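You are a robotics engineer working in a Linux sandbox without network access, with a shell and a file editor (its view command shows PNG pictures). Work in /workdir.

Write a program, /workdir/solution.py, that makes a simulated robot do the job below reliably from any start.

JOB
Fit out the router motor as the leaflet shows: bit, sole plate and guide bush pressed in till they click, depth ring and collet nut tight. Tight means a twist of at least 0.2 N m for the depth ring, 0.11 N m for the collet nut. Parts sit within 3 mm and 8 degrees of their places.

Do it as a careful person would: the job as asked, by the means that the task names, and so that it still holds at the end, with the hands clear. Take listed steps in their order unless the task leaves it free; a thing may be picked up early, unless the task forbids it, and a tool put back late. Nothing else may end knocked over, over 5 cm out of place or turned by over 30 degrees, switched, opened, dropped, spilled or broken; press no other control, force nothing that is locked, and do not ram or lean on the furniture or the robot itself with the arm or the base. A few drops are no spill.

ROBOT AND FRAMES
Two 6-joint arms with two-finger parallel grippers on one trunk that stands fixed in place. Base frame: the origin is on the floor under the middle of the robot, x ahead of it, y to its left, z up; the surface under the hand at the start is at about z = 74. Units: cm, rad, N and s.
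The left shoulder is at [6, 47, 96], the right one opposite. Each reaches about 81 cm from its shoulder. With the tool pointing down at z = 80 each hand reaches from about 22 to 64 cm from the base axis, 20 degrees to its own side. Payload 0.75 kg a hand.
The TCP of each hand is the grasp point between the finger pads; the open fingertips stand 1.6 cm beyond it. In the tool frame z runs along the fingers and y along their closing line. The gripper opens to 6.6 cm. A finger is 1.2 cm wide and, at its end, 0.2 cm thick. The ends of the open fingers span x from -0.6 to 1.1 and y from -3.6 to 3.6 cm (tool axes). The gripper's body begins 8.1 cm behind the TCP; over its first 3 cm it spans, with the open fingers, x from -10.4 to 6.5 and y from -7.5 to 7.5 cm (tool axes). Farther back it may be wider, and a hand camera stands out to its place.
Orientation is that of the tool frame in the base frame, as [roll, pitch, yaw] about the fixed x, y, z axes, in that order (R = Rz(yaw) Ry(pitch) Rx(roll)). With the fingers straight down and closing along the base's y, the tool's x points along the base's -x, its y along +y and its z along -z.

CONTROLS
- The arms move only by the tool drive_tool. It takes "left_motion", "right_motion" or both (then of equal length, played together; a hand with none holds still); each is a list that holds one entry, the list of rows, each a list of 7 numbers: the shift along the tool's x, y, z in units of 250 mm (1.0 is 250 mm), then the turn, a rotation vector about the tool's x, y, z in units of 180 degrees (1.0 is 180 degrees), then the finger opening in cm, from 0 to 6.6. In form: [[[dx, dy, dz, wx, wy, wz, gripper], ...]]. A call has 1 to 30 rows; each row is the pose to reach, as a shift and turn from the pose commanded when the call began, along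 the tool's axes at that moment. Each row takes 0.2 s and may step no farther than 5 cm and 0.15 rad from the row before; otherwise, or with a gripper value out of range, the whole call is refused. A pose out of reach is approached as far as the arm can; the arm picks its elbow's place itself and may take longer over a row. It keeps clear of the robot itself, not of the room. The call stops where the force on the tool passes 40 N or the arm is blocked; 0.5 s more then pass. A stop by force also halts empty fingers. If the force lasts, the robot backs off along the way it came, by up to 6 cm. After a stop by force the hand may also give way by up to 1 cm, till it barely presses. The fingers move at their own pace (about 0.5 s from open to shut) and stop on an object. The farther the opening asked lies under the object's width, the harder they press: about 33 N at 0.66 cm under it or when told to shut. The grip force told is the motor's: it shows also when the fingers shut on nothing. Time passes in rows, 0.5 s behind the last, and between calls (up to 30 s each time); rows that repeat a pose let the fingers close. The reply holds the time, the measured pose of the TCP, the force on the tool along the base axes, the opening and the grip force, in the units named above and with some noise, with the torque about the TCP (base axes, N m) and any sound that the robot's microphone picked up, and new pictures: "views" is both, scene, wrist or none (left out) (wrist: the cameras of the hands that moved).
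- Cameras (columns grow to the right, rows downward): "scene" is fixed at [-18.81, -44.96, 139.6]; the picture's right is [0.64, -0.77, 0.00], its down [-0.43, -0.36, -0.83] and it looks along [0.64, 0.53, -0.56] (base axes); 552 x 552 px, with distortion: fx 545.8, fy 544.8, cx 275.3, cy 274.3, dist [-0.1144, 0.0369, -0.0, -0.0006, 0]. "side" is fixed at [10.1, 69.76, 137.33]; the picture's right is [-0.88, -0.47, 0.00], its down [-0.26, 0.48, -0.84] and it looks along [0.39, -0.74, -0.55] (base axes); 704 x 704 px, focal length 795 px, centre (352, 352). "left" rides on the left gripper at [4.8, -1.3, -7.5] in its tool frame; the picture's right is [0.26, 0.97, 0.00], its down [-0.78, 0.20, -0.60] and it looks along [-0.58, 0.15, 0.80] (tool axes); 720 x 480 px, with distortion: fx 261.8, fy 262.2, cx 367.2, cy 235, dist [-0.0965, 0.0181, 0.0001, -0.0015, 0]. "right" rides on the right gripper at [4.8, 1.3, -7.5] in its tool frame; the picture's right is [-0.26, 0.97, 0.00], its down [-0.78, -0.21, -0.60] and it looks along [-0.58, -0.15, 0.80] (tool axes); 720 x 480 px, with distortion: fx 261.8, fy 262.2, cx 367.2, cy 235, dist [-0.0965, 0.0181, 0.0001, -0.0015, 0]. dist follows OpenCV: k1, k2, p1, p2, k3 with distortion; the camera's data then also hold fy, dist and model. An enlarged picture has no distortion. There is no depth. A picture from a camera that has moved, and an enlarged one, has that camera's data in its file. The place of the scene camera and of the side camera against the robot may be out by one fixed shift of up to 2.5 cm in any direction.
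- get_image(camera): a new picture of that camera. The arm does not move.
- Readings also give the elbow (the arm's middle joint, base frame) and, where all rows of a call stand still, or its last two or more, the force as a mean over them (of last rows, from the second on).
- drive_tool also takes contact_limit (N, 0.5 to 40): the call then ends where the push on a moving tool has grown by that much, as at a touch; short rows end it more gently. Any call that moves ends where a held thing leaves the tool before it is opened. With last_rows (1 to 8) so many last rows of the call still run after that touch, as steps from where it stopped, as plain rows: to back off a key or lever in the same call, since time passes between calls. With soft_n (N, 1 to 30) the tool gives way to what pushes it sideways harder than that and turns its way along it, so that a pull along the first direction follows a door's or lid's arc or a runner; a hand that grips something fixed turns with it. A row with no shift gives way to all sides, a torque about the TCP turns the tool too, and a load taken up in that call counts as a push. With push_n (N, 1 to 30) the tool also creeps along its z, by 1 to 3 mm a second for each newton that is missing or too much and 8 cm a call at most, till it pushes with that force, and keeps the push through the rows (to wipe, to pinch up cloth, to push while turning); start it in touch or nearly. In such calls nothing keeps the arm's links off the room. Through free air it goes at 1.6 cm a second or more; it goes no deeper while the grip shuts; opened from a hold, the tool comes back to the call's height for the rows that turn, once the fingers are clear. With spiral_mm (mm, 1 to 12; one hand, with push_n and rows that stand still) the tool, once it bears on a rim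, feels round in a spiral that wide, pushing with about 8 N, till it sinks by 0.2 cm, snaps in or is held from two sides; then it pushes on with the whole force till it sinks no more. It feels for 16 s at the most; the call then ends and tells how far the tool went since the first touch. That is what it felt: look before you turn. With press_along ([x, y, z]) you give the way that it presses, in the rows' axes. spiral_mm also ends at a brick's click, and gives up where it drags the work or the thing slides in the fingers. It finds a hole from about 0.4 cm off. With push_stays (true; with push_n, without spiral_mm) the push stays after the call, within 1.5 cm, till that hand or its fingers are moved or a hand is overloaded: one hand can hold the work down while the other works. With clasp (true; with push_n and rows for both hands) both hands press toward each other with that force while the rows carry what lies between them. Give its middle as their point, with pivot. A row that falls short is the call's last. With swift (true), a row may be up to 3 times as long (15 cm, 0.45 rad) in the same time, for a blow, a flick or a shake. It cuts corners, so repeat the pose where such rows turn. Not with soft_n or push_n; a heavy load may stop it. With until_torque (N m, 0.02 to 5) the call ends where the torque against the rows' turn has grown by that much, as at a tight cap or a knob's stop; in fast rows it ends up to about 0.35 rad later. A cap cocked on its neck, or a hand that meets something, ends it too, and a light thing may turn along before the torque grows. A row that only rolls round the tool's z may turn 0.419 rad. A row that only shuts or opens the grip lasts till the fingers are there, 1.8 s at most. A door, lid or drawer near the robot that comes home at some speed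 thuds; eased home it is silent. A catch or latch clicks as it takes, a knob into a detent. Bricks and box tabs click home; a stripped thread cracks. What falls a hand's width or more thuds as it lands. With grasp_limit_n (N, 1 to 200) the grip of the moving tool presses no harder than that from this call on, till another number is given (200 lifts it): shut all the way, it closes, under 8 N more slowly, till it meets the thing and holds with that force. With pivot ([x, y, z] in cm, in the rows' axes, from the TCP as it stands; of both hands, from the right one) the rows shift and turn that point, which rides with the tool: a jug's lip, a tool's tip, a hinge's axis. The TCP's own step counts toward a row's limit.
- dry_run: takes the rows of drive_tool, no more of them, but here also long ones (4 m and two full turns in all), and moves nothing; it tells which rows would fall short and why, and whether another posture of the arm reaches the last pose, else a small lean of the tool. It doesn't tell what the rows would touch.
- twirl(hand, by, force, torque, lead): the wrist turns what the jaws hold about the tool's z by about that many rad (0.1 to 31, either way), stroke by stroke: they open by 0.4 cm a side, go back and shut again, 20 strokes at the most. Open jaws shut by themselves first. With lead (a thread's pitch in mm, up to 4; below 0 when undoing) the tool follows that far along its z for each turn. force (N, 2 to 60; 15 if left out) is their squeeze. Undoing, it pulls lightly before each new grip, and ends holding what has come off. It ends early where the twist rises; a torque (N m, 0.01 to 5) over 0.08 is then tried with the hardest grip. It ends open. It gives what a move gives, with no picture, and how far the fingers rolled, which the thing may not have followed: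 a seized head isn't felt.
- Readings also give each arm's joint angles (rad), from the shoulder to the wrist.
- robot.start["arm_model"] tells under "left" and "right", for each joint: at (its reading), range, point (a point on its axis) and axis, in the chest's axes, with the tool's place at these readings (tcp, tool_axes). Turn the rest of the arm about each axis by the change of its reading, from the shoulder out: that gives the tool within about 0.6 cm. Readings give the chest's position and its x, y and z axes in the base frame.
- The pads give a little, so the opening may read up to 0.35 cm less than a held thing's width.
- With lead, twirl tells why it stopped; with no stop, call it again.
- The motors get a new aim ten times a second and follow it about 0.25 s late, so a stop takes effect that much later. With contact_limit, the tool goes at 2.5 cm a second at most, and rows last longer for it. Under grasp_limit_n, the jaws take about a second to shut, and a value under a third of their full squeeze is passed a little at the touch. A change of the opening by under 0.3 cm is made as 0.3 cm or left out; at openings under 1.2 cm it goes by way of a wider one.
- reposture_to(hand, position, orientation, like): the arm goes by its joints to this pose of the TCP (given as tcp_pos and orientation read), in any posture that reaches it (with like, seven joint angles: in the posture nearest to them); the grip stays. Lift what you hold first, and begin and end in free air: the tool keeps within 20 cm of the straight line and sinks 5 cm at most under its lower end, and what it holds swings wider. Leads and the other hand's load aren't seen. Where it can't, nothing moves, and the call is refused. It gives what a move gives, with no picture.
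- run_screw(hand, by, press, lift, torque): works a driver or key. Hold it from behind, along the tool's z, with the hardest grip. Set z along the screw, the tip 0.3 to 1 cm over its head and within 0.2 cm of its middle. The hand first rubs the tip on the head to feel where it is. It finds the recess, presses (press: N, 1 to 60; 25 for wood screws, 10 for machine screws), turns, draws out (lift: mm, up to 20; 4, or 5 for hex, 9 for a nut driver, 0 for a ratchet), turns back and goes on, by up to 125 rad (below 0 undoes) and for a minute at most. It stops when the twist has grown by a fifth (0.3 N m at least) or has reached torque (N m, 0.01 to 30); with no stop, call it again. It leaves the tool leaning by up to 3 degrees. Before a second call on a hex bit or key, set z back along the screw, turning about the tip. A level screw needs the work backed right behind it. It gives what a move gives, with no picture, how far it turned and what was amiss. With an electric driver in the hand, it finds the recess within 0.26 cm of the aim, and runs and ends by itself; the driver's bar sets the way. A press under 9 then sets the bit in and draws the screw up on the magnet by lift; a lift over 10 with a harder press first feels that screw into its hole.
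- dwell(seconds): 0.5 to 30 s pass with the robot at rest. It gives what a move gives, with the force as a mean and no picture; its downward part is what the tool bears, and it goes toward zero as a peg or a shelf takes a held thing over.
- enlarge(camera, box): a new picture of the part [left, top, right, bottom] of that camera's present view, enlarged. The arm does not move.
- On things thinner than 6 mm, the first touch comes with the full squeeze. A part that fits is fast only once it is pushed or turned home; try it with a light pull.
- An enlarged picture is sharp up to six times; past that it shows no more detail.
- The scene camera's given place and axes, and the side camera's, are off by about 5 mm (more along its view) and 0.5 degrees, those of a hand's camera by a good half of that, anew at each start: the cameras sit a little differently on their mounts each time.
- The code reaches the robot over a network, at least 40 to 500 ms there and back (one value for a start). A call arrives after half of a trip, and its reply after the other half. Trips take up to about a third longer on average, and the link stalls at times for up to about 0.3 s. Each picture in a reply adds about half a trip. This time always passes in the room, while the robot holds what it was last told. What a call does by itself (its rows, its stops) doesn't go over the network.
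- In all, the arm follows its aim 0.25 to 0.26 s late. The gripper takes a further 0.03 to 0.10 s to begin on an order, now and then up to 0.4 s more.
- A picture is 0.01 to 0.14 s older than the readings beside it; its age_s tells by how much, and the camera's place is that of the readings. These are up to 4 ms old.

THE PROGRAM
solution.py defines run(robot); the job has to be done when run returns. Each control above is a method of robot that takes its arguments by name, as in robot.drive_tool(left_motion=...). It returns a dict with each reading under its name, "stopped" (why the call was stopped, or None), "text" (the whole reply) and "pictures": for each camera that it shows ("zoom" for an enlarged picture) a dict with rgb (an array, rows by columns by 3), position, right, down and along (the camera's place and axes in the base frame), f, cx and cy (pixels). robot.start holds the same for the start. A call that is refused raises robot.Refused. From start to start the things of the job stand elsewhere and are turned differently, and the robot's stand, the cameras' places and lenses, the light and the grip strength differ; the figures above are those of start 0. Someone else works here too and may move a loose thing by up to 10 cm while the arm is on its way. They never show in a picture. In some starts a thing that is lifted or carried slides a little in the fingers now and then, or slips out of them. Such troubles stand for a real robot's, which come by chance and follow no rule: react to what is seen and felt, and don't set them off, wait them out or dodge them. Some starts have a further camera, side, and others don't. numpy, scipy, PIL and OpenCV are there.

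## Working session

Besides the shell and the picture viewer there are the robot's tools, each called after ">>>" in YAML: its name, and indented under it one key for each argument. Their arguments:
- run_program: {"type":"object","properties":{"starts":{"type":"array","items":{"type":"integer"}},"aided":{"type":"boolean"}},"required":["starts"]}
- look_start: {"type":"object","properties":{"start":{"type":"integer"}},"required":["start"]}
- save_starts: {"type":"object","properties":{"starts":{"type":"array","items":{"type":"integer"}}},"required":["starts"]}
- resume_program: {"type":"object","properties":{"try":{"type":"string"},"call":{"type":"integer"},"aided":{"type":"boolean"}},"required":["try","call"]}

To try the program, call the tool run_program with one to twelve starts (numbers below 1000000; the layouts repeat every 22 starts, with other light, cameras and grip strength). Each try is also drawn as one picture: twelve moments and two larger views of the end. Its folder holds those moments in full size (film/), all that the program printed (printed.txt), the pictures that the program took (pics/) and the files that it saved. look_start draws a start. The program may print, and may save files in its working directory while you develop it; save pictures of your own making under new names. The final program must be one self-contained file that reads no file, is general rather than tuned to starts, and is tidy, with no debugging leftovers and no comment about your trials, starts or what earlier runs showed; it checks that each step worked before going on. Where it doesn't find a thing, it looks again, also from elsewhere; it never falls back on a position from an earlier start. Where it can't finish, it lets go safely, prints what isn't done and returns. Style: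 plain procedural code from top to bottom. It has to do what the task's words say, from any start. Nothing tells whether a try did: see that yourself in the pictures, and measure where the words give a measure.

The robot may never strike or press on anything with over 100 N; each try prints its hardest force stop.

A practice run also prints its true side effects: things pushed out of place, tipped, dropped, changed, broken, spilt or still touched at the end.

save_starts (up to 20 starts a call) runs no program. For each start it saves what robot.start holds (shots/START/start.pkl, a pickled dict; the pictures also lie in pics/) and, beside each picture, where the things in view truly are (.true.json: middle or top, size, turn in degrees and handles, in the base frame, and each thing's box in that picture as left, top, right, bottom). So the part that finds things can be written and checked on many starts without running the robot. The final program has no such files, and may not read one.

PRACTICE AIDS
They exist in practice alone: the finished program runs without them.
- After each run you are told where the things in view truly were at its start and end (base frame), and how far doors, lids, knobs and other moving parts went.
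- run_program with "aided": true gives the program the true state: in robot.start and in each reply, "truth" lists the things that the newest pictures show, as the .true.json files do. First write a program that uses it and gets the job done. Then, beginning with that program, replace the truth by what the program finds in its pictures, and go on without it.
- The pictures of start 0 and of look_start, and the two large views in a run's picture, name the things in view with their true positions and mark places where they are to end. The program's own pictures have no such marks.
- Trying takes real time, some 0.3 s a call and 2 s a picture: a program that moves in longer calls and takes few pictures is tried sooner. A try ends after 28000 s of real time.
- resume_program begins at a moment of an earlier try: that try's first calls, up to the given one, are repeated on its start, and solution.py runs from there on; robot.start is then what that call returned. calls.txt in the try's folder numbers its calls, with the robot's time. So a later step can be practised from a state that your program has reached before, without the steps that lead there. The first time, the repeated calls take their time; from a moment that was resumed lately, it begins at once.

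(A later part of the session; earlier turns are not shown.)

```bash
cut -c1-190 /workdir/runs/021_start0/printed.txt
```

```text
[71 t=0 r=0] ring (np.float64(0.5902780267064381), 'right') tilt 29.999999999999993 -0.004810556527731534 50.18205649972092
[73 t=101 r=3] look 0.57 [-0.12 -0.02  0.19  0.    0.    0.  ]
[75 t=103 r=5] look 0.59 [ 0.02 -0.01 -0.04  0.    0.    0.1 ]
[81 t=110 r=7] at grip [ 0.07  0.05  0.04 -0.2   0.2   0.2 ]
[82 t=111 r=8] opening 5.82 32.7 [ 0.04  0.1   0.03 -0.2   0.1   0.2 ]
[84 t=113 r=10] held 0.55 [ 0.13  0.    0.05 -0.6  -0.2   0.1 ] 5.82
[88 t=122 r=17] measure 0.64 [-0.2  -0.09  9.59  0.4   1.   50.2 ] slip [ 0.01  0.05 -0.04  0.6   0.3   0.  ] [(0.81, array([-0.07,  0.13,  0.05])), (0.79, array([-0.04, -0.05,  0.06]))]
[91 t=124 r=22] measure 0.61 [-0.08  0.01  6.28 -0.3   0.1  50.  ] slip [-0.04 -0.03  0.01 -0.3  -0.1  -0.  ] [(0.78, array([-0.01,  0.04,  0.02])), (0.79, array([-0.01, -0.01,  0.03]))]
[98 t=131 r=26] short 0.02743437298023821 [[ 6.  7.  3.  2.  2.  7.]
 [18. 19. 12. 10.  8.  6.]] [ 0.9  0.3 -1.5]
[115 t=146 r=35] short 0.09524829510917243 [ 0.6 -0.1 -1.3]
[117 t=146 r=37] measure 0.55 [-0.01  0.02  0.52  0.5   0.1  49.4 ] slip [ 0.03 -0.   -0.04  0.6  -0.4  -0.  ] [(0.84, array([-0.01,  0.03,  0.06])), (0.79, array([-0.03,  0.01,  0.03]))]
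[117 t=146 r=37] height 0.5153479745435501
[119 t=150 r=39] stroke right [ 40. 105. -10.]
[130 t=173 r=53] left 0.604 found 0.63 open 5.75  0.10 0.05 -0.08 0.08 -0.05
[142 t=196 r=66] left 0.495 found 0.64 open 5.73  0.08 -0.00 0.01 0.12 0.10
[154 t=219 r=80] left 0.403 found 0.60 open 5.72  0.07 0.01 0.10 0.11 0.15
[166 t=242 r=95] left 0.312 found 0.63 open 5.75  0.09 -0.01 0.11 0.11 0.10
[180 t=267 r=111] left 0.215 found 0.62 open 5.73  -0.08 0.10 0.13 0.15 0.10
[202 t=306 r=139] left 0.116 found 0.63 open 5.72  0.06 0.07 0.04 0.12 0.14 0.02 0.05 0.07 0.08 0.13 0.10 0.01 0.02 0.11 0.09
[213 t=325 r=150] left 0.022 found 0.65 open 5.75  0.29 0.40 0.32 0.56
[218 t=330 r=154] final 0.6558229660437895 [-0.02 -0.03 -0.    0.1  -0.   -0.  ]
[218 t=330 r=154] True
[218 t=330 r=154] checkpoint ring
[218 t=330 r=154] collet (np.float64(0.7262023430951224), 'right') tilt 29.999999999999993 69.99989658972308 50.18205649972092
[220 t=334 r=157] look 0.82 [ 0.09 -0.03  0.01  0.    0.    0.  ]
[222 t=337 r=158] look 0.81 [-0.03  0.02  0.04  0.    0.    0.  ]
[227 t=343 r=161] at grip [-0.04 -0.01  0.04  0.    0.    0.1 ]
[228 t=345 r=162] opening 1.05 33.1 [-0.03  0.    0.04 -0.2   0.2   0.1 ]
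[230 t=347 r=164] held 0.83 [ 0.03 -0.01  0.05 -0.2  -0.5   0.  ] 1.05
[230 t=347 r=164] checkpoint collet_held
[234 t=355 r=172] measure 0.78 [-0.09 -0.07  3.53 -0.4   0.2  50.2 ] slip [-0.05  0.04 -0.   -0.2   0.    0.  ] [(0.81, array([-0.05,  0.07,  0.07])), (0.7, array([-0.01, -0.06,  0.07]))]
[237 t=357 r=175] measure 0.77 [-0.01 -0.03  3.3   0.   -0.3  49.9 ] slip [-0.02  0.08 -0.02  0.1  -0.3   0.  ] [(0.77, array([-0.07,  0.08,  0.1 ])), (0.71, array([-0.02, -0.05,  0.06]))]
[253 t=371 r=184] short -0.0012487284901396833 [[-7. -7. -7. -6. -7.  3.  4.  3. -0. -0.]
 [-3.  1.  0. -2. -2. -1. -1. -1. -4. -1.]] [-0.1  0.1 -0.1]
[255 t=374 r=186] short -0.0027766357579110945 [-1.2 -0.4  2.1]
[257 t=374 r=187] measure 0.78 [ 0.04 -0.04  0.72 -0.6   1.1  50.  ] slip [-0.03 -0.06  0.02  0.2   1.2  -0.  ] [(0.72, array([-0.03,  0.05,  0.07])), (0.71, array([-0.05, -0.04,  0.05]))]
[257 t=374 r=187] height 0.7206062955030998
[260 t=378 r=190] 0.8358092430927752 [ 0.    0.01 14.87  0.2   0.   -0.  ]
[261 t=378 r=191] 0.7820100308558193 [ 0.01 -0.01 14.86  0.2   0.4  -0.  ]
[261 t=378 r=191] checkpoint collet
[261 t=378 r=191] end
```

```bash
cd /workdir/dev && ls -la . parts && wc -l parts/* && cat parts/a_geometry.py parts/b_shapes.py
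```

```text
.:
total 180
drwxr-xr-x 3 agent agent  4096 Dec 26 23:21 .
drwxr-xr-x 8 agent agent  4096 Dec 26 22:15 ..
-rw-r--r-- 1 agent agent  1980 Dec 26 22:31 ba.py
-rw-r--r-- 1 agent agent  4287 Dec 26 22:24 base.py
-rw-r--r-- 1 agent agent   594 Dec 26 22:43 build.py
-rw-r--r-- 1 agent agent  1229 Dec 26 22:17 cam.py
-rw-r--r-- 1 agent agent   949 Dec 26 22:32 ds0.py
-rw-r--r-- 1 agent agent  2342 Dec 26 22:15 exp1.py
-rw-r--r-- 1 agent agent   807 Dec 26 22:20 exp2.py
-rw-r--r-- 1 agent agent  3101 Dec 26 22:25 exp3.py
-rw-r--r-- 1 agent agent  6940 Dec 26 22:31 fit.py
-rw-r--r-- 1 agent agent  3714 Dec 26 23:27 hooks.py
-rw-r--r-- 1 agent agent  1282 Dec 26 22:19 kin.py
-rw-r--r-- 1 agent agent  3875 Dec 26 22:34 models.py
-rw-r--r-- 1 agent agent  3532 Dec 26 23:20 off.py
drwxr-xr-x 2 agent agent  4096 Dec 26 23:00 parts
-rw-r--r-- 1 agent agent  1312 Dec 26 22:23 plot.py
-rw-r--r-- 1 agent agent 60783 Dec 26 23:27 sol.py
-rw-r--r-- 1 agent agent   577 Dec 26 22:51 t.py
-rw-r--r-- 1 agent agent   256 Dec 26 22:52 t2.py
-rw-r--r-- 1 agent agent   885 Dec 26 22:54 t3.py
-rw-r--r-- 1 agent agent   655 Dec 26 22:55 t4.py
-rw-r--r-- 1 agent agent   782 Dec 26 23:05 t5.py
-rw-r--r-- 1 agent agent   249 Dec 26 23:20 t6.py
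-rw-r--r-- 1 agent agent  1056 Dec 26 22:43 x1.py
-rw-r--r-- 1 agent agent   236 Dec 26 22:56 x2.py
-rw-r--r-- 1 agent agent  1298 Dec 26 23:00 x3.py
-rw-r--r-- 1 agent agent   870 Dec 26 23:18 x4.py
-rw-r--r-- 1 agent agent   642 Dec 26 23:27 x5.py

parts:
total 80
drwxr-xr-x 2 agent agent  4096 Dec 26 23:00 .
drwxr-xr-x 3 agent agent  4096 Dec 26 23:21 ..
-rw-r--r-- 1 agent agent  2726 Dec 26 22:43 a_geometry.py
-rw-r--r-- 1 agent agent  7860 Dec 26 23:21 b_shapes.py
-rw-r--r-- 1 agent agent 13389 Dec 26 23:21 c_arms.py
-rw-r--r-- 1 agent agent  7748 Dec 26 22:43 d_vision.py
-rw-r--r-- 1 agent agent  4834 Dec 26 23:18 e_calibrate.py
-rw-r--r-- 1 agent agent  9519 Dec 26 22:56 f_survey.py
-rw-r--r-- 1 agent agent  3592 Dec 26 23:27 g_plan.py
-rw-r--r-- 1 agent agent 11115 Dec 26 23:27 h_handle.py
   87 parts/a_geometry.py
  144 parts/b_shapes.py
  277 parts/c_arms.py
  154 parts/d_vision.py
   85 parts/e_calibrate.py
  171 parts/f_survey.py
   67 parts/g_plan.py
  215 parts/h_handle.py
 1200 total
"""Fits out the trim router as its leaflet shows.

The arms are first calibrated on the motor's jig. Each part is then found with the hand cameras,
picked up with a leaning hand, lined up over its place while both cameras watch, and pressed or
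screwed home. Lengths are in cm, angles in rad, poses are 4 x 4 matrices in the base frame.
"""
from itertools import product
from types import SimpleNamespace as Record

import cv2
import numpy as np
from numpy.linalg import inv, norm
from scipy.optimize import least_squares
from scipy.spatial import ConvexHull
from scipy.spatial.transform import Rotation

DEG = np.pi / 180
X, Y, Z = range(3)
HANDS = ("left", "right")
OTHER = {"left": "right", "right": "left"}
SIDE = {"left": 1, "right": -1}
OPEN = 6.6

arms = {}      # hand -> its joints, calibration, grip and load
things = {}    # name -> pose of each thing that stands free, as last seen
fitted = {}    # name -> pose of each part on the motor, the motor included


# ---------------------------------------------------------------- geometry

def frame(position=(0, 0, 0), axes=np.eye(3)):
    position = np.asarray(position, float)
    pose = np.zeros(np.broadcast_shapes(position.shape[:-1], np.shape(axes)[:-2]) + (4, 4))
    pose[..., :3, :3], pose[..., :3, 3], pose[..., 3, 3] = axes, position, 1
    return pose


def shift(x=0, y=0, z=0):
    return frame(np.stack(np.broadcast_arrays(x, y, z), -1))


def turn(axis, angle):
    i, j = (axis + 1) % 3, (axis + 2) % 3
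    pose = np.zeros(np.shape(angle) + (4, 4))
    pose[..., axis, axis] = pose[..., 3, 3] = 1
    pose[..., i, i] = pose[..., j, j] = np.cos(angle)
    pose[..., j, i], pose[..., i, j] = np.sin(angle), -np.sin(angle)
    return pose


def motion(vector):
    """The pose for a shift and a rotation vector."""
    return frame(vector[..., :3], Rotation.from_rotvec(vector[..., 3:]).as_matrix())


def vector_of(pose):
    return np.concatenate([pose[..., :3, 3], Rotation.from_matrix(pose[..., :3, :3]).as_rotvec()], -1)


def apply(pose, points):
    return np.asarray(points) @ pose[..., :3, :3].swapaxes(-1, -2) + (pose[:3, 3] if pose.ndim == 2 else pose[..., None, :3, 3])


def spot(pose):
    return pose[..., :3, 3]


def yaw_of(pose):
    return np.arctan2(pose[1, 0], pose[0, 0])


def lean_of(pose):
    return np.arccos(np.clip(pose[2, 2], -1, 1))


def wrap(angle):
    return (angle + np.pi) % (2 * np.pi) - np.pi


def between(a, b, count):
    """Poses on the straight way from a to b, b included."""
    return a @ motion(np.linspace(0, 1, count + 1)[1:, None] * vector_of(inv(a) @ b))


def grid(*axes):
    """All combinations of the given values, as one array for each axis."""
    return np.array(list(product(*axes)), float).T


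# ---------------------------------------------------------------- shapes
# A shape has edges, which are sought in pictures, and solids, which hide things and are steered round.
# Its origin is the middle of its foot, and z is up as it stands on the motor.

def line(a, b):
    return ("line", np.array(a, float), np.array(b, float))


def rim(radius, z, x=0, y=0):
    return ("rim", np.array([x, y, z], float), radius)


def flank(radius, z0, z1, x=0, y=0):
    return ("flank", np.array([x, y, z0], float), radius, z1 - z0)


def cuboid(x, y, z0, z1):
    corners = [(-x, -y), (x, -y), (x, y), (-x, y)]
    edges = [line((*a, z), (*b, z)) for z in (z0, z1) for a, b in zip(corners, corners[1:] + corners[:1])]
    return edges + [line((*a, z0), (*a, z1)) for a in corners]


def hull(corners, bore=0):
    corners = np.array(corners, float)
    planes = np.unique(ConvexHull(corners).equations.round(6), axis=0)
    return Record(corners=corners, planes=planes, bore=bore, radius=0, centre=np.zeros(2))


def box(x0, x1, y0, y1, z0, z1, bore=0):
    return hull(list(product((x0, x1), (y0, y1), (z0, z1))), bore)


def drum(radius, z0, z1, bore=0, x=0, y=0):
    corners = [(x + radius * np.cos(a), y + radius * np.sin(a), z) for a in np.arange(16) * np.pi / 8 for z in (z0, z1)]
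    planes = np.array([[0, 0, -1, z0], [0, 0, 1, -z1]], float)
    return Record(corners=np.array(corners), planes=planes, bore=bore, radius=radius, centre=np.array([x, y]))


def shape(edges, solids):
    corners = np.vstack([solid.corners for solid in solids])
    middle = (corners.min(0) + corners.max(0)) / 2
    return Record(edges=edges, solids=solids, corners=corners, middle=middle, size=norm(corners - middle, axis=1).max())


def motor_shape():
    edges = cuboid(6, 8, 0, 1.8) + cuboid(4.6, 5.6, 1.8, 3.6)
    edges += [rim(0.375, 1.8, x, y) for x in (-4.8, 4.8) for y in (-6.9, 6.9)]
    edges += [rim(3.5, 3.6), flank(3.5, 3.6, 4.8), flank(3.19, 4.9, 8.0), flank(2.445, 10.2, 13.85), rim(2.445, 13.85),
              rim(2.255, 14.04), flank(0.868, 14.04, 16.55), rim(0.868, 14.04), rim(0.728, 16.65)]
    edges += [line((-2.42, y, 10.2), (-2.42, y, 13.85)) for y in (-0.35, 0.35)]
    return shape(edges, [box(-6, 6, -8, 8, 0, 1.8), box(-4.6, 4.6, -5.6, 5.6, 0, 3.6), drum(3.5, 3.6, 4.9),
                         drum(3.19, 4.8, 8.3), drum(2.445, 8.2, 13.85), drum(2.255, 8.2, 14.04), drum(0.868, 14, 16.65)])


def base_shape():
    half, inner, rib, wing = 2.895, 2.51, 2.02, 4.49
    sleeve, floor, under, top = 3.6, 4.13, 8.63, 9.07
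    edges = [rim(2.9, 0), flank(2.9, 0, sleeve), rim(inner, floor)]
    edges += [line((x, -y, z), (x, y, z)) for x in (-half, half) for y, z in ((half, sleeve), (inner, floor))]
    solids = [drum(2.9, 0, sleeve, inner), box(-half, half, -half, half, sleeve, floor, inner)]
    for s in (1, -1):
        edges += [line((x, s * y, top), (x, s * wing, top)) for x, y in ((-half, rib), (half, inner))]
        edges += [line((-half, s * y, z), (half, s * y, z)) for y, z in ((wing, under), (wing, top), (half, sleeve))]
        edges += [line((-1.92, s * inner, z), (half, s * inner, z)) for z in (floor, top)]
        edges += [line((half, s * inner, floor), (half, s * inner, top))]
        for x in (-half, half):
            edges += [line((x, s * half, under), (x, s * wing, under)), line((x, s * wing, under), (x, s * wing, top)),
                      line((x, s * half, sleeve), (x, s * half, under))]
        edges += [line((x, s * rib, floor), (x, s * rib, top)) for x in (-half, -2.7, -2.25, -1.92)]
        edges += [line((x, s * rib, top), (x, s * inner, top)) for x in (-2.7, -2.25, -1.92)]
        edges += [rim(0.295, top, 0, s * 3.7), flank(0.295, top, 9.5, 0, s * 3.7), rim(0.18, 9.6, 0, s * 3.7)]
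        solids += [box(-half, half, s * inner, s * half, sleeve, top), box(-half, half, s * inner, s * wing, under, top),
                   box(-half, -2.7, s * rib, s * half, floor, top), box(-2.25, -1.92, s * rib, s * half, floor, top),
                   drum(0.295, top, 9.5, 0, 0, s * 3.7)]
    return shape(edges, solids)


def finger_shape(opening):
    edges, solids = [], []
    for s in (1, -1):
        def at(x, y, z):
            return x, s * (opening / 2 + y), z
        edges += [line(at(-0.5, 0, 1.6), at(0.7, 0, 1.6)), line(at(0.7, 0, 1.6), at(0.7, 0.2, 1.6)),
                  line(at(-0.5, 0, 1.6), at(-1.1, 0.17, -0.4)), line(at(0.7, 0.2, 1.6), at(1.3, 0.9, -0.4))]
        sections = ((1.6, -0.5, 0.7, 0, 0.2), (-3, -1.9, 2.2, 0.39, 1.9), (-5, -2.5, 3.3, 0.55, 2.6), (-7.5, -2, 2.3, 0.6, 2.7))
        solids.append(hull([at(x, y, z) for z, x0, x1, y0, y1 in sections for x in (x0, x1) for y in (y0, y1)]))
    return shape(edges, solids)


SHAPES = {
    "motor": motor_shape(),
    "base": base_shape(),
    "ring": shape([rim(r, z) for r in (2.9, 2.55) for z in (0, 1.4)] + [flank(2.98, 0, 1.4)], [drum(2.9, 0, 1.4, 2.55)]),
    "collet": shape([rim(0.6, 0), rim(0.6, 2.57), flank(0.6, 0, 2.57)], [drum(0.6, 0, 2.57)]),
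    "nut": shape([rim(1.3, 0), flank(1.3, 0, 2), rim(1.32, 2), rim(1.125, 2.2), rim(0.56, 2.2)], [drum(1.31, 0, 2), drum(1.125, 0, 2.2)]),
    "bit": shape([rim(0.4, 0), flank(0.4, 0, 3.6), rim(0.5, 3.6), flank(0.5, 3.6, 6.4), rim(0.5, 6.4)], [drum(0.4, 0, 3.7), drum(0.5, 3.6, 6.4)]),
    "shield": shape(cuboid(0.15, 2.3, 0, 4.8), [box(-0.15, 0.15, -2.3, 2.3, 0, 4.8)]),
    "sole": shape(cuboid(2.89, 4.49, 0, 0.77) + [rim(1.5, 0.77), rim(1.19, 0.27), rim(1.19, 0), rim(0.375, 0.77, 0, 3.7), rim(0.375, 0.77, 0, -3.7)],
                  [box(-2.89, 2.89, -4.49, 4.49, 0, 0.27, 1.19), box(-2.89, 2.89, -4.49, 4.49, 0.17, 0.77, 1.5)]),
    "bush": shape([rim(1.45, 0), rim(1.45, 0.39), flank(1.45, 0, 0.39), rim(0.85, 0.39), flank(0.85, 0.39, 1.31), rim(0.85, 1.31), rim(0.63, 1.31)],
                  [drum(1.45, 0, 0.39, 0.63), drum(0.85, 0, 1.31, 0.63)]),
    "block": shape(cuboid(3.5, 7.5, 0, 1.8) + [rim(0.64, 1.8, 0, 5)], [box(-3.5, 3.5, -7.5, 7.5, 0, 1.8)]),
    "leaflet": shape([], [hull([(x, y, z) for y in (-21, 21) for x, z in ((-9.65, 0), (9.65, 0), (9.65, 26.5), (8, 26.5))])]),
    "wall": shape([], [box(0, 10, -90, 90, 0, 80)]),
}


def distances(shape, points):
    """How far the points, given in the shape's frame, are from it at the least (below zero inside it)."""
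    nearest = np.full(len(points), np.inf)
    for solid in shape.solids:
        away = (points @ solid.planes[:, :3].T + solid.planes[:, 3]).max(1)
        if solid.radius:
            away = np.maximum(away, norm(points[:, :2] - solid.centre, axis=1) - solid.radius)
        if solid.bore:
            away = np.maximum(away, solid.bore - norm(points[:, :2], axis=1))
        nearest = np.minimum(nearest, away)
    return nearest


def through_circle(start, way, radius):
    a, b = (way[:, :2] ** 2).sum(1) + 1e-12, (start * way[:, :2]).sum(1)
    root = np.sqrt(np.maximum(b * b - a * ((start ** 2).sum(1) - radius ** 2), 0))
    return (-b - root) / a, (-b + root) / a


def hidden(shape, points, eye, slack):
    """Which points the shape, shrunk by the slack, hides from the eye; all in the shape's frame."""
    way, covered = eye - points, np.zeros(len(points), bool)
    for solid in shape.solids:
        rate = way @ solid.planes[:, :3].T + 1e-12
        meets = -(points @ solid.planes[:, :3].T + solid.planes[:, 3] + slack) / rate
        enter, leave = np.where(rate < 0, meets, 0).max(1, initial=0), np.where(rate > 0, meets, 1).min(1, initial=1)
        if solid.radius:
            a, b = through_circle(points[:, :2] - solid.centre, way, solid.radius - slack)
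            enter, leave = np.maximum(enter, a), np.minimum(leave, b)
        hit = leave > enter + 1e-7
        if solid.bore:
            a, b = through_circle(points[:, :2], way, solid.bore + slack)
            hit &= (enter < a) | (leave > b)
        covered |= hit
    return covered
```

```bash
cd /workdir/dev && cat parts/c_arms.py
```

```text
# ---------------------------------------------------------------- arms
# Joint angles q are the true ones: the readings plus the offsets found by calibration.

LINKS = ((Z, (0, 0, 0)), (Y, (5.955, 0, 30)), (Y, (0, 0, 20)), (Z, (0, 0, 10)), (Y, (0, 0, 10)), (Z, (0, 0, 9.98)))
LOWEST, HIGHEST = np.array([[-2.6, -1.5, 0.5, -2.7, 0.14, -2.8], [2.6, 1.15, 2.85, 2.7, 2.0, 2.8]])
READ_SIGNS = {"left": np.array([-1, 1, 1, -1, 1, -1]), "right": np.ones(6)}
STIFFNESS = np.array([150, 200, 200, 27, 100, 8]) * 100.0   # N cm / rad
SAG = np.array([0, 0.019, 0.006, 0, 0.001, 0])                 # how far a joint at rest settles from its command
DRAG = np.array([0.003, 0.017, 0.008, 0.005, 0.006, 0.005])    # how far it trails besides while it moves
NOTICED = np.array([0.002, 0.002, 0.002, 0.01, 0.004, 0.01])   # the least move that is worth a lead
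SLOW = np.array([0, 1, 1, 0, 0, 0])                            # the joints that take long to settle by themselves


def shoulder(hand):
    return np.array([6, 47 * SIDE[hand], 96.0])


def link_poses(hand, q):
    poses = [frame(shoulder(hand))]
    for joint, (axis, link) in enumerate(LINKS):
        poses.append(poses[-1] @ turn(axis, q[..., joint]) @ frame(link))
    return poses


def tool_at(hand, q=None):
    return link_poses(hand, arms[hand].q if q is None else q)[-1]


def joints_for(hand, pose):
    """The joint angles, elbow up and wrist bent down, that put the tool at the pose or nearest to it."""
    wrist = spot(pose) - 19.98 * pose[..., :3, Z] - shoulder(hand)
    upper, crank = np.hypot(5.955, 30), np.arctan2(5.955, 30)
    bend = np.arccos(np.clip(((wrist ** 2).sum(-1) - upper ** 2 - 900) / (60 * upper), -1, 1))
    q1 = np.arctan2(wrist[..., 1], wrist[..., 0])
    q2 = np.arctan2(norm(wrist[..., :2], axis=-1), wrist[..., 2]) - np.arctan2(30 * np.sin(bend), upper + 30 * np.cos(bend)) - crank
    q3 = bend + crank
    rest = turn(Y, -q2 - q3) @ turn(Z, -q1) @ pose
    return np.stack([q1, q2, q3, np.arctan2(rest[..., 1, 2], rest[..., 0, 2]), np.arccos(np.clip(rest[..., 2, 2], -1, 1)),
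                     np.arctan2(rest[..., 2, 1], -rest[..., 2, 0])], -1)


def reachable(q):
    return ((q > LOWEST) & (q < HIGHEST)).all(-1)


def strain(q):
    """Grows as the arm comes near full stretch, a straight wrist or a joint's end."""
    near = np.maximum(LOWEST + (0.4, 0.4, 0.6, 1.0, 0.3, 0.8) - q, q - HIGHEST + (0.4, 0.3, 0.4, 1.0, 0.3, 0.8))
    return (np.maximum(near, 0) ** 2 * (5, 5, 8, 2, 15, 2)).sum(-1)


def leaning(yaw, tilt):
    """The tool's axes when it leans from straight down towards the yaw, its camera underneath."""
    return turn(Z, yaw) @ turn(Y, np.pi - tilt)


def bearing(hand, point):
    return np.arctan2(*(point - shoulder(hand))[1::-1])


def read_pose(reply, hand):
    return frame(reply[hand + "_tcp_pos"], Rotation.from_euler("xyz", reply[hand + "_orientation"]).as_matrix())


def note(reply):
    """Keeps the readings of a reply."""
    for hand, arm in arms.items():
        arm.q = joints_for(hand, read_pose(reply, hand)) + arm.offset
        arm.opening, arm.force = reply[hand + "_opening"], np.array(reply[hand + "_force"])
        arm.torque = np.array(reply[hand + "_torque"])
    return reply


def take_command(robot, hand):
    """Commands the arm to stay where it is, so that its commanded pose is known."""
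    arm = arms[hand]
    q = arm.q - arm.offset - arm.sag
    arm.command = tool_at(hand, q)
    angles = Rotation.from_matrix(arm.command[:3, :3]).as_euler("xyz")
    note(robot.reposture_to(hand=hand, position=spot(arm.command).tolist(), orientation=angles.tolist(),
                            like=np.insert(q * READ_SIGNS[hand], 2, 0).tolist()))


def send(robot, hand, commands, **options):
    """Plays commanded poses. Returns all that the replies told, and whether every row ran."""
    arm, poses, told = arms[hand], [arms[hand].command], ""
    for command in commands:
        step = vector_of(inv(poses[-1]) @ command)
        poses += list(between(poses[-1], command, int(max(norm(step[:3]) / 4.5, norm(step[3:]) / 0.14)) + 1))
    for first in range(1, len(poses), 30):
        batch = np.array(poses[first:first + 30])
        rows = vector_of(inv(arm.command) @ batch) / (25, 25, 25, np.pi, np.pi, np.pi)
        rows = np.c_[rows, np.full(len(rows), arm.grip)].tolist()
        reply = note(robot.drive_tool(**{hand + "_motion": [rows]}, views="none", **options))
        arm.command, told = batch[-1], told + reply["text"]
        if reply["stopped"] or "out of reach" in reply["text"]:
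            take_command(robot, hand)
            return told, False
    return told, True


def yielding(hand, q, force):
    """How far the joints' commands must lead for the tool to push with this force."""
    poses = link_poses(hand, q)
    axes = np.array([pose[:3, axis] for pose, (axis, _) in zip(poses, LINKS)])
    levers = spot(poses[-1]) - spot(np.array(poses[:-1]))
    return np.cross(axes, levers) @ force / STIFFNESS


def follow(robot, hand, path, pace=1.0, free=True, push=0.0, rest=True):
    """Moves through joint angles, each command leading its joint by the lag that friction causes.

    With rest the lead is dropped at the end, else the joints creep on. In free air the lag is learnt
    anew from where they arrive. With push, the tool bears down with that many N.
    """
    arm = arms[hand]
    path = np.vstack([arm.q, path])
    steps = vector_of(inv(tool_at(hand, path[:-1])) @ tool_at(hand, path[1:]))
    lengths = np.max([norm(steps[:, :3], axis=1) / 3.5, norm(steps[:, 3:], axis=1) / 0.13, abs(np.diff(path, axis=0)).max(1) / 0.25], 0)
    marks = np.r_[0, np.cumsum(lengths + 1e-9)]
    count = int(marks[-1] / pace) + 2
    speeds = np.minimum(np.minimum(np.arange(count), np.arange(count)[::-1]) + 1, 3)
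    times = np.cumsum(speeds) / speeds.sum() * marks[-1]
    aims = np.stack([np.interp(times, marks, angles) for angles in path.T], 1)
    ways = np.clip(np.diff(np.vstack([path[0], aims]), axis=0) / np.diff(np.r_[0, times])[:, None] * marks[-1] / NOTICED, -1, 1)
    last = ways[-1] * SLOW
    aims, ways = np.vstack([aims, path[[-1] * 3]]), np.vstack([ways, ways[-1], last, 0 * last if rest else last])
    commands = aims - arm.offset - arm.sag + ways * arm.drag + [yielding(hand, q, (0, 0, -push)) for q in aims]
    told, done = send(robot, hand, tool_at(hand, commands))
    if done and free:
        miss = np.clip(arm.q - path[-1], -0.01, 0.01) * (abs(last) == 1)
        arm.sag, arm.drag = arm.sag + 0.25 * miss, arm.drag - 0.25 * miss * last
    return told, done


def go_straight(robot, hand, goal, **how):
    return follow(robot, hand, joints_for(hand, between(tool_at(hand), goal, 12)), **how)


def rest(robot, hand):
    arm = arms[hand]
    return send(robot, hand, [tool_at(hand, arm.q - arm.offset - arm.sag)])


def approach(robot, hand, goal, way=(0, 0, -1), step=0.12, kp=0.7, ki=0.4, rows=1):
    """Closes in on the goal along a way in short steps, steering out all drift. Returns how far short it stays."""
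    arm, way = arms[hand], np.array(way, float)
    left = (spot(goal) - spot(tool_at(hand))) @ way
    go_straight(robot, hand, frame(-way * max(left - 3 * step, 0)) @ goal, pace=0.3, free=False, rest=False)
    start, lead, trail = arm.command, np.zeros(3), 0
    trace = []
    while True:
        miss = spot(goal) - spot(tool_at(hand))
        trail, left = max(0, trail + miss @ way - left), miss @ way
        trace.append(miss)
        if left < 0.4 * step or trail > (0.3 if -arm.force @ way > 9 else 0.9):
            break
        aside, ahead = np.clip(miss - left * way, -0.25, 0.25), min(step, left + 0.3 * step)
        lead, trail = lead + ki * aside + ahead * way, 0.9 * trail + ahead
        if not send(robot, hand, [frame(lead + kp * aside) @ start] * rows)[1]:
            break
    DEV.extra['trace'] = np.array(trace)
    rest(robot, hand)
    return left


def set_grip(robot, hand, opening, squeeze=200):
    arm = arms[hand]
    arm.grip = opening
    send(robot, hand, [arm.command] * 3, grasp_limit_n=squeeze)
    return arm.opening


# ---------------------------------------------------------------- keeping clear

def hand_spheres(hand, opening):
    """The hand as spheres (x, y, z, radius) in the tool frame."""
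    spheres = [(x, s * (opening / 2 + y), 1.6 - back, 0)
               for back in (0, 0.4, 0.8, 1.3, 2, 2.8, 3.7, 4.7, 5.7, 6.7, 8) for s in (1, -1)
               for x in (-0.5 - 0.3 * min(back, 6.7), 0.1, 0.7 + 0.33 * back * (back < 7)) for y in (0.086 * back, min(0.2 + 0.36 * back, 2.7))]
    spheres += [(x, y, -8.9, 1.4) for x in (-0.9, 0.9) for y in np.linspace(-6.5, 6.5, 8)]
    spheres += [(5.3, -1.3 * SIDE[hand], -8.3, 1.4), (2.8, 0, -9.5, 1.5), (-8.6, 0, -11.2, 3.2), (-4, 0, -11.5, 2.6),
                (-0.5, 0, -11.5, 3), (0, 0, -15.5, 3.8), (0, 0, -20, 4.5)]
    return np.array(spheres)


def arm_spheres(hand, q, opening):
    """Centres for each row of joint angles, and radii, of spheres that cover the arm."""
    poses, spheres = link_poses(hand, q), hand_spheres(hand, opening)
    forearm = [spot(poses[2]) + k * (spot(poses[4]) - spot(poses[2])) for k in np.linspace(0, 0.85, 7)]
    return np.concatenate([apply(poses[-1], spheres[:, :3]), np.stack(forearm, -2)], -2), np.r_[spheres[:, 3], [4.2] * 7]


def bench_height():
    return fitted["motor"][2, 3] if fitted else 74.0


def room_for(points, radii, skip=()):
    """For each row of spheres, the least distance to the things that aren't skipped."""
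    gaps = np.full(points.shape[:-1], 9.0)
    for name, pose in {**things, **fitted}.items():
        near = norm(points - apply(pose, SHAPES[name].middle), axis=-1) < SHAPES[name].size + radii + 5
        if name not in skip and near.any():
            away = distances(SHAPES[name], apply(inv(pose), points[near])) - np.broadcast_to(radii, near.shape)[near]
            gaps[near] = np.minimum(gaps[near], away)
    return gaps.min(-1)


def room_between(points, radii, hand, q):
    """For each row of spheres, the least distance to an arm at the joint angles q."""
    centres, sizes = arm_spheres(hand, q, OPEN)
    keep = (sizes > 0) | (np.arange(len(sizes)) % 7 == 0)
    few = (radii > 0) | (np.arange(len(radii)) % 7 == 0)
    return (norm(points[:, few, None] - centres[keep], axis=-1) - radii[few, None] - sizes[keep]).min((1, 2))


def room(hand, q, opening=None, skip=(), load=None, alone=False):
    """For each row of joint angles, the clearance of the arm and of its load (name, pose in the tool)."""
    points, radii = arm_spheres(hand, q, arms[hand].opening if opening is None else opening)
    gaps = room_for(points, radii, skip)
    lows = points[..., 2] - radii - bench_height()
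    gaps = np.minimum(gaps, np.where(radii > 0, lows, 6 * lows).min(-1))
    if load:
        carried = apply(tool_at(hand, q) @ load[1], SHAPES[load[0]].corners)
        gaps = np.min([gaps, room_for(carried, 0.3, skip), carried[..., 2].min(-1) - bench_height()], 0)
    if not alone:
        gaps = np.minimum(gaps, room_between(points, radii, OTHER[hand], arms[OTHER[hand]].q) - 1.5)
    return gaps


def lifted(hand, q):
    """Joint angles for the same tool pose, raised and drawn towards the shoulder by various amounts."""
    pose = tool_at(hand, q)
    up, back = grid((0, 5, 11, 18, 26), (0, 6, 14))
    angle = bearing(hand, spot(pose))
    options = joints_for(hand, shift(-back * np.cos(angle), -back * np.sin(angle), up) @ pose)
    return np.vstack([q, options[1:][reachable(options[1:])]])


def travel(robot, hand, goal):
    """Goes to joint angles by the shortest way that gives all things a wide berth."""
    arm = arms[hand]
    ends = room(hand, np.array([arm.q, goal]), load=arm.load)
    least, best = min(1.0, ends.min() - 0.15), None

    def leg(a, b):
        path = np.linspace(a, b, int(abs(b - a).max() / 0.04) + 3)
        gaps, places = room(hand, path, load=arm.load), spot(tool_at(hand, path))
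        steps = norm(np.diff(places, axis=0), axis=1) + 4 * abs(b - a).max() / len(path)
        return (steps * (1 + np.maximum(5 - gaps[1:], 0) ** 2 / 3)).sum() if gaps.min() > least else np.inf

    outs = [(leg(arm.q, q), q) for q in lifted(hand, arm.q)]
    ins = [(leg(q, goal), q) for q in lifted(hand, goal)]
    for (first, a), (last, b) in sorted(product(outs, ins), key=lambda pair: pair[0][0] + pair[1][0]):
        bound = first + last + norm(spot(tool_at(hand, a)) - spot(tool_at(hand, b))) + 4 * abs(b - a).max()
        if bound < (0.9 * best[0] if best else np.inf):
            cost = first + last + leg(a, b)
            if cost < (best[0] if best else np.inf):
                best = cost, [arm.q, a, b, goal]
    if not best:
        return False
    path = np.vstack([np.linspace(a, b, 12)[1:] for a, b in zip(best[1], best[1][1:])])
    return follow(robot, hand, path)[1]


def park(robot, hand):
    """Takes the hand up and aside, out of the other's way."""
    goal = joints_for(hand, shift(30, 34 * SIDE[hand], 106) @ leaning(-0.4 * SIDE[hand], 0.3))
    return abs(goal - arms[hand].q).max() < 0.1 or travel(robot, hand, goal)


def make_way(robot, hand, goal):
    """Parks the other hand if it is near the way that this one will take."""
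    other, way = OTHER[hand], np.linspace(arms[hand].q, goal, 8)
    return room_between(*arm_spheres(hand, way, OPEN), other, arms[other].q).min() > 9 or park(robot, other)
```

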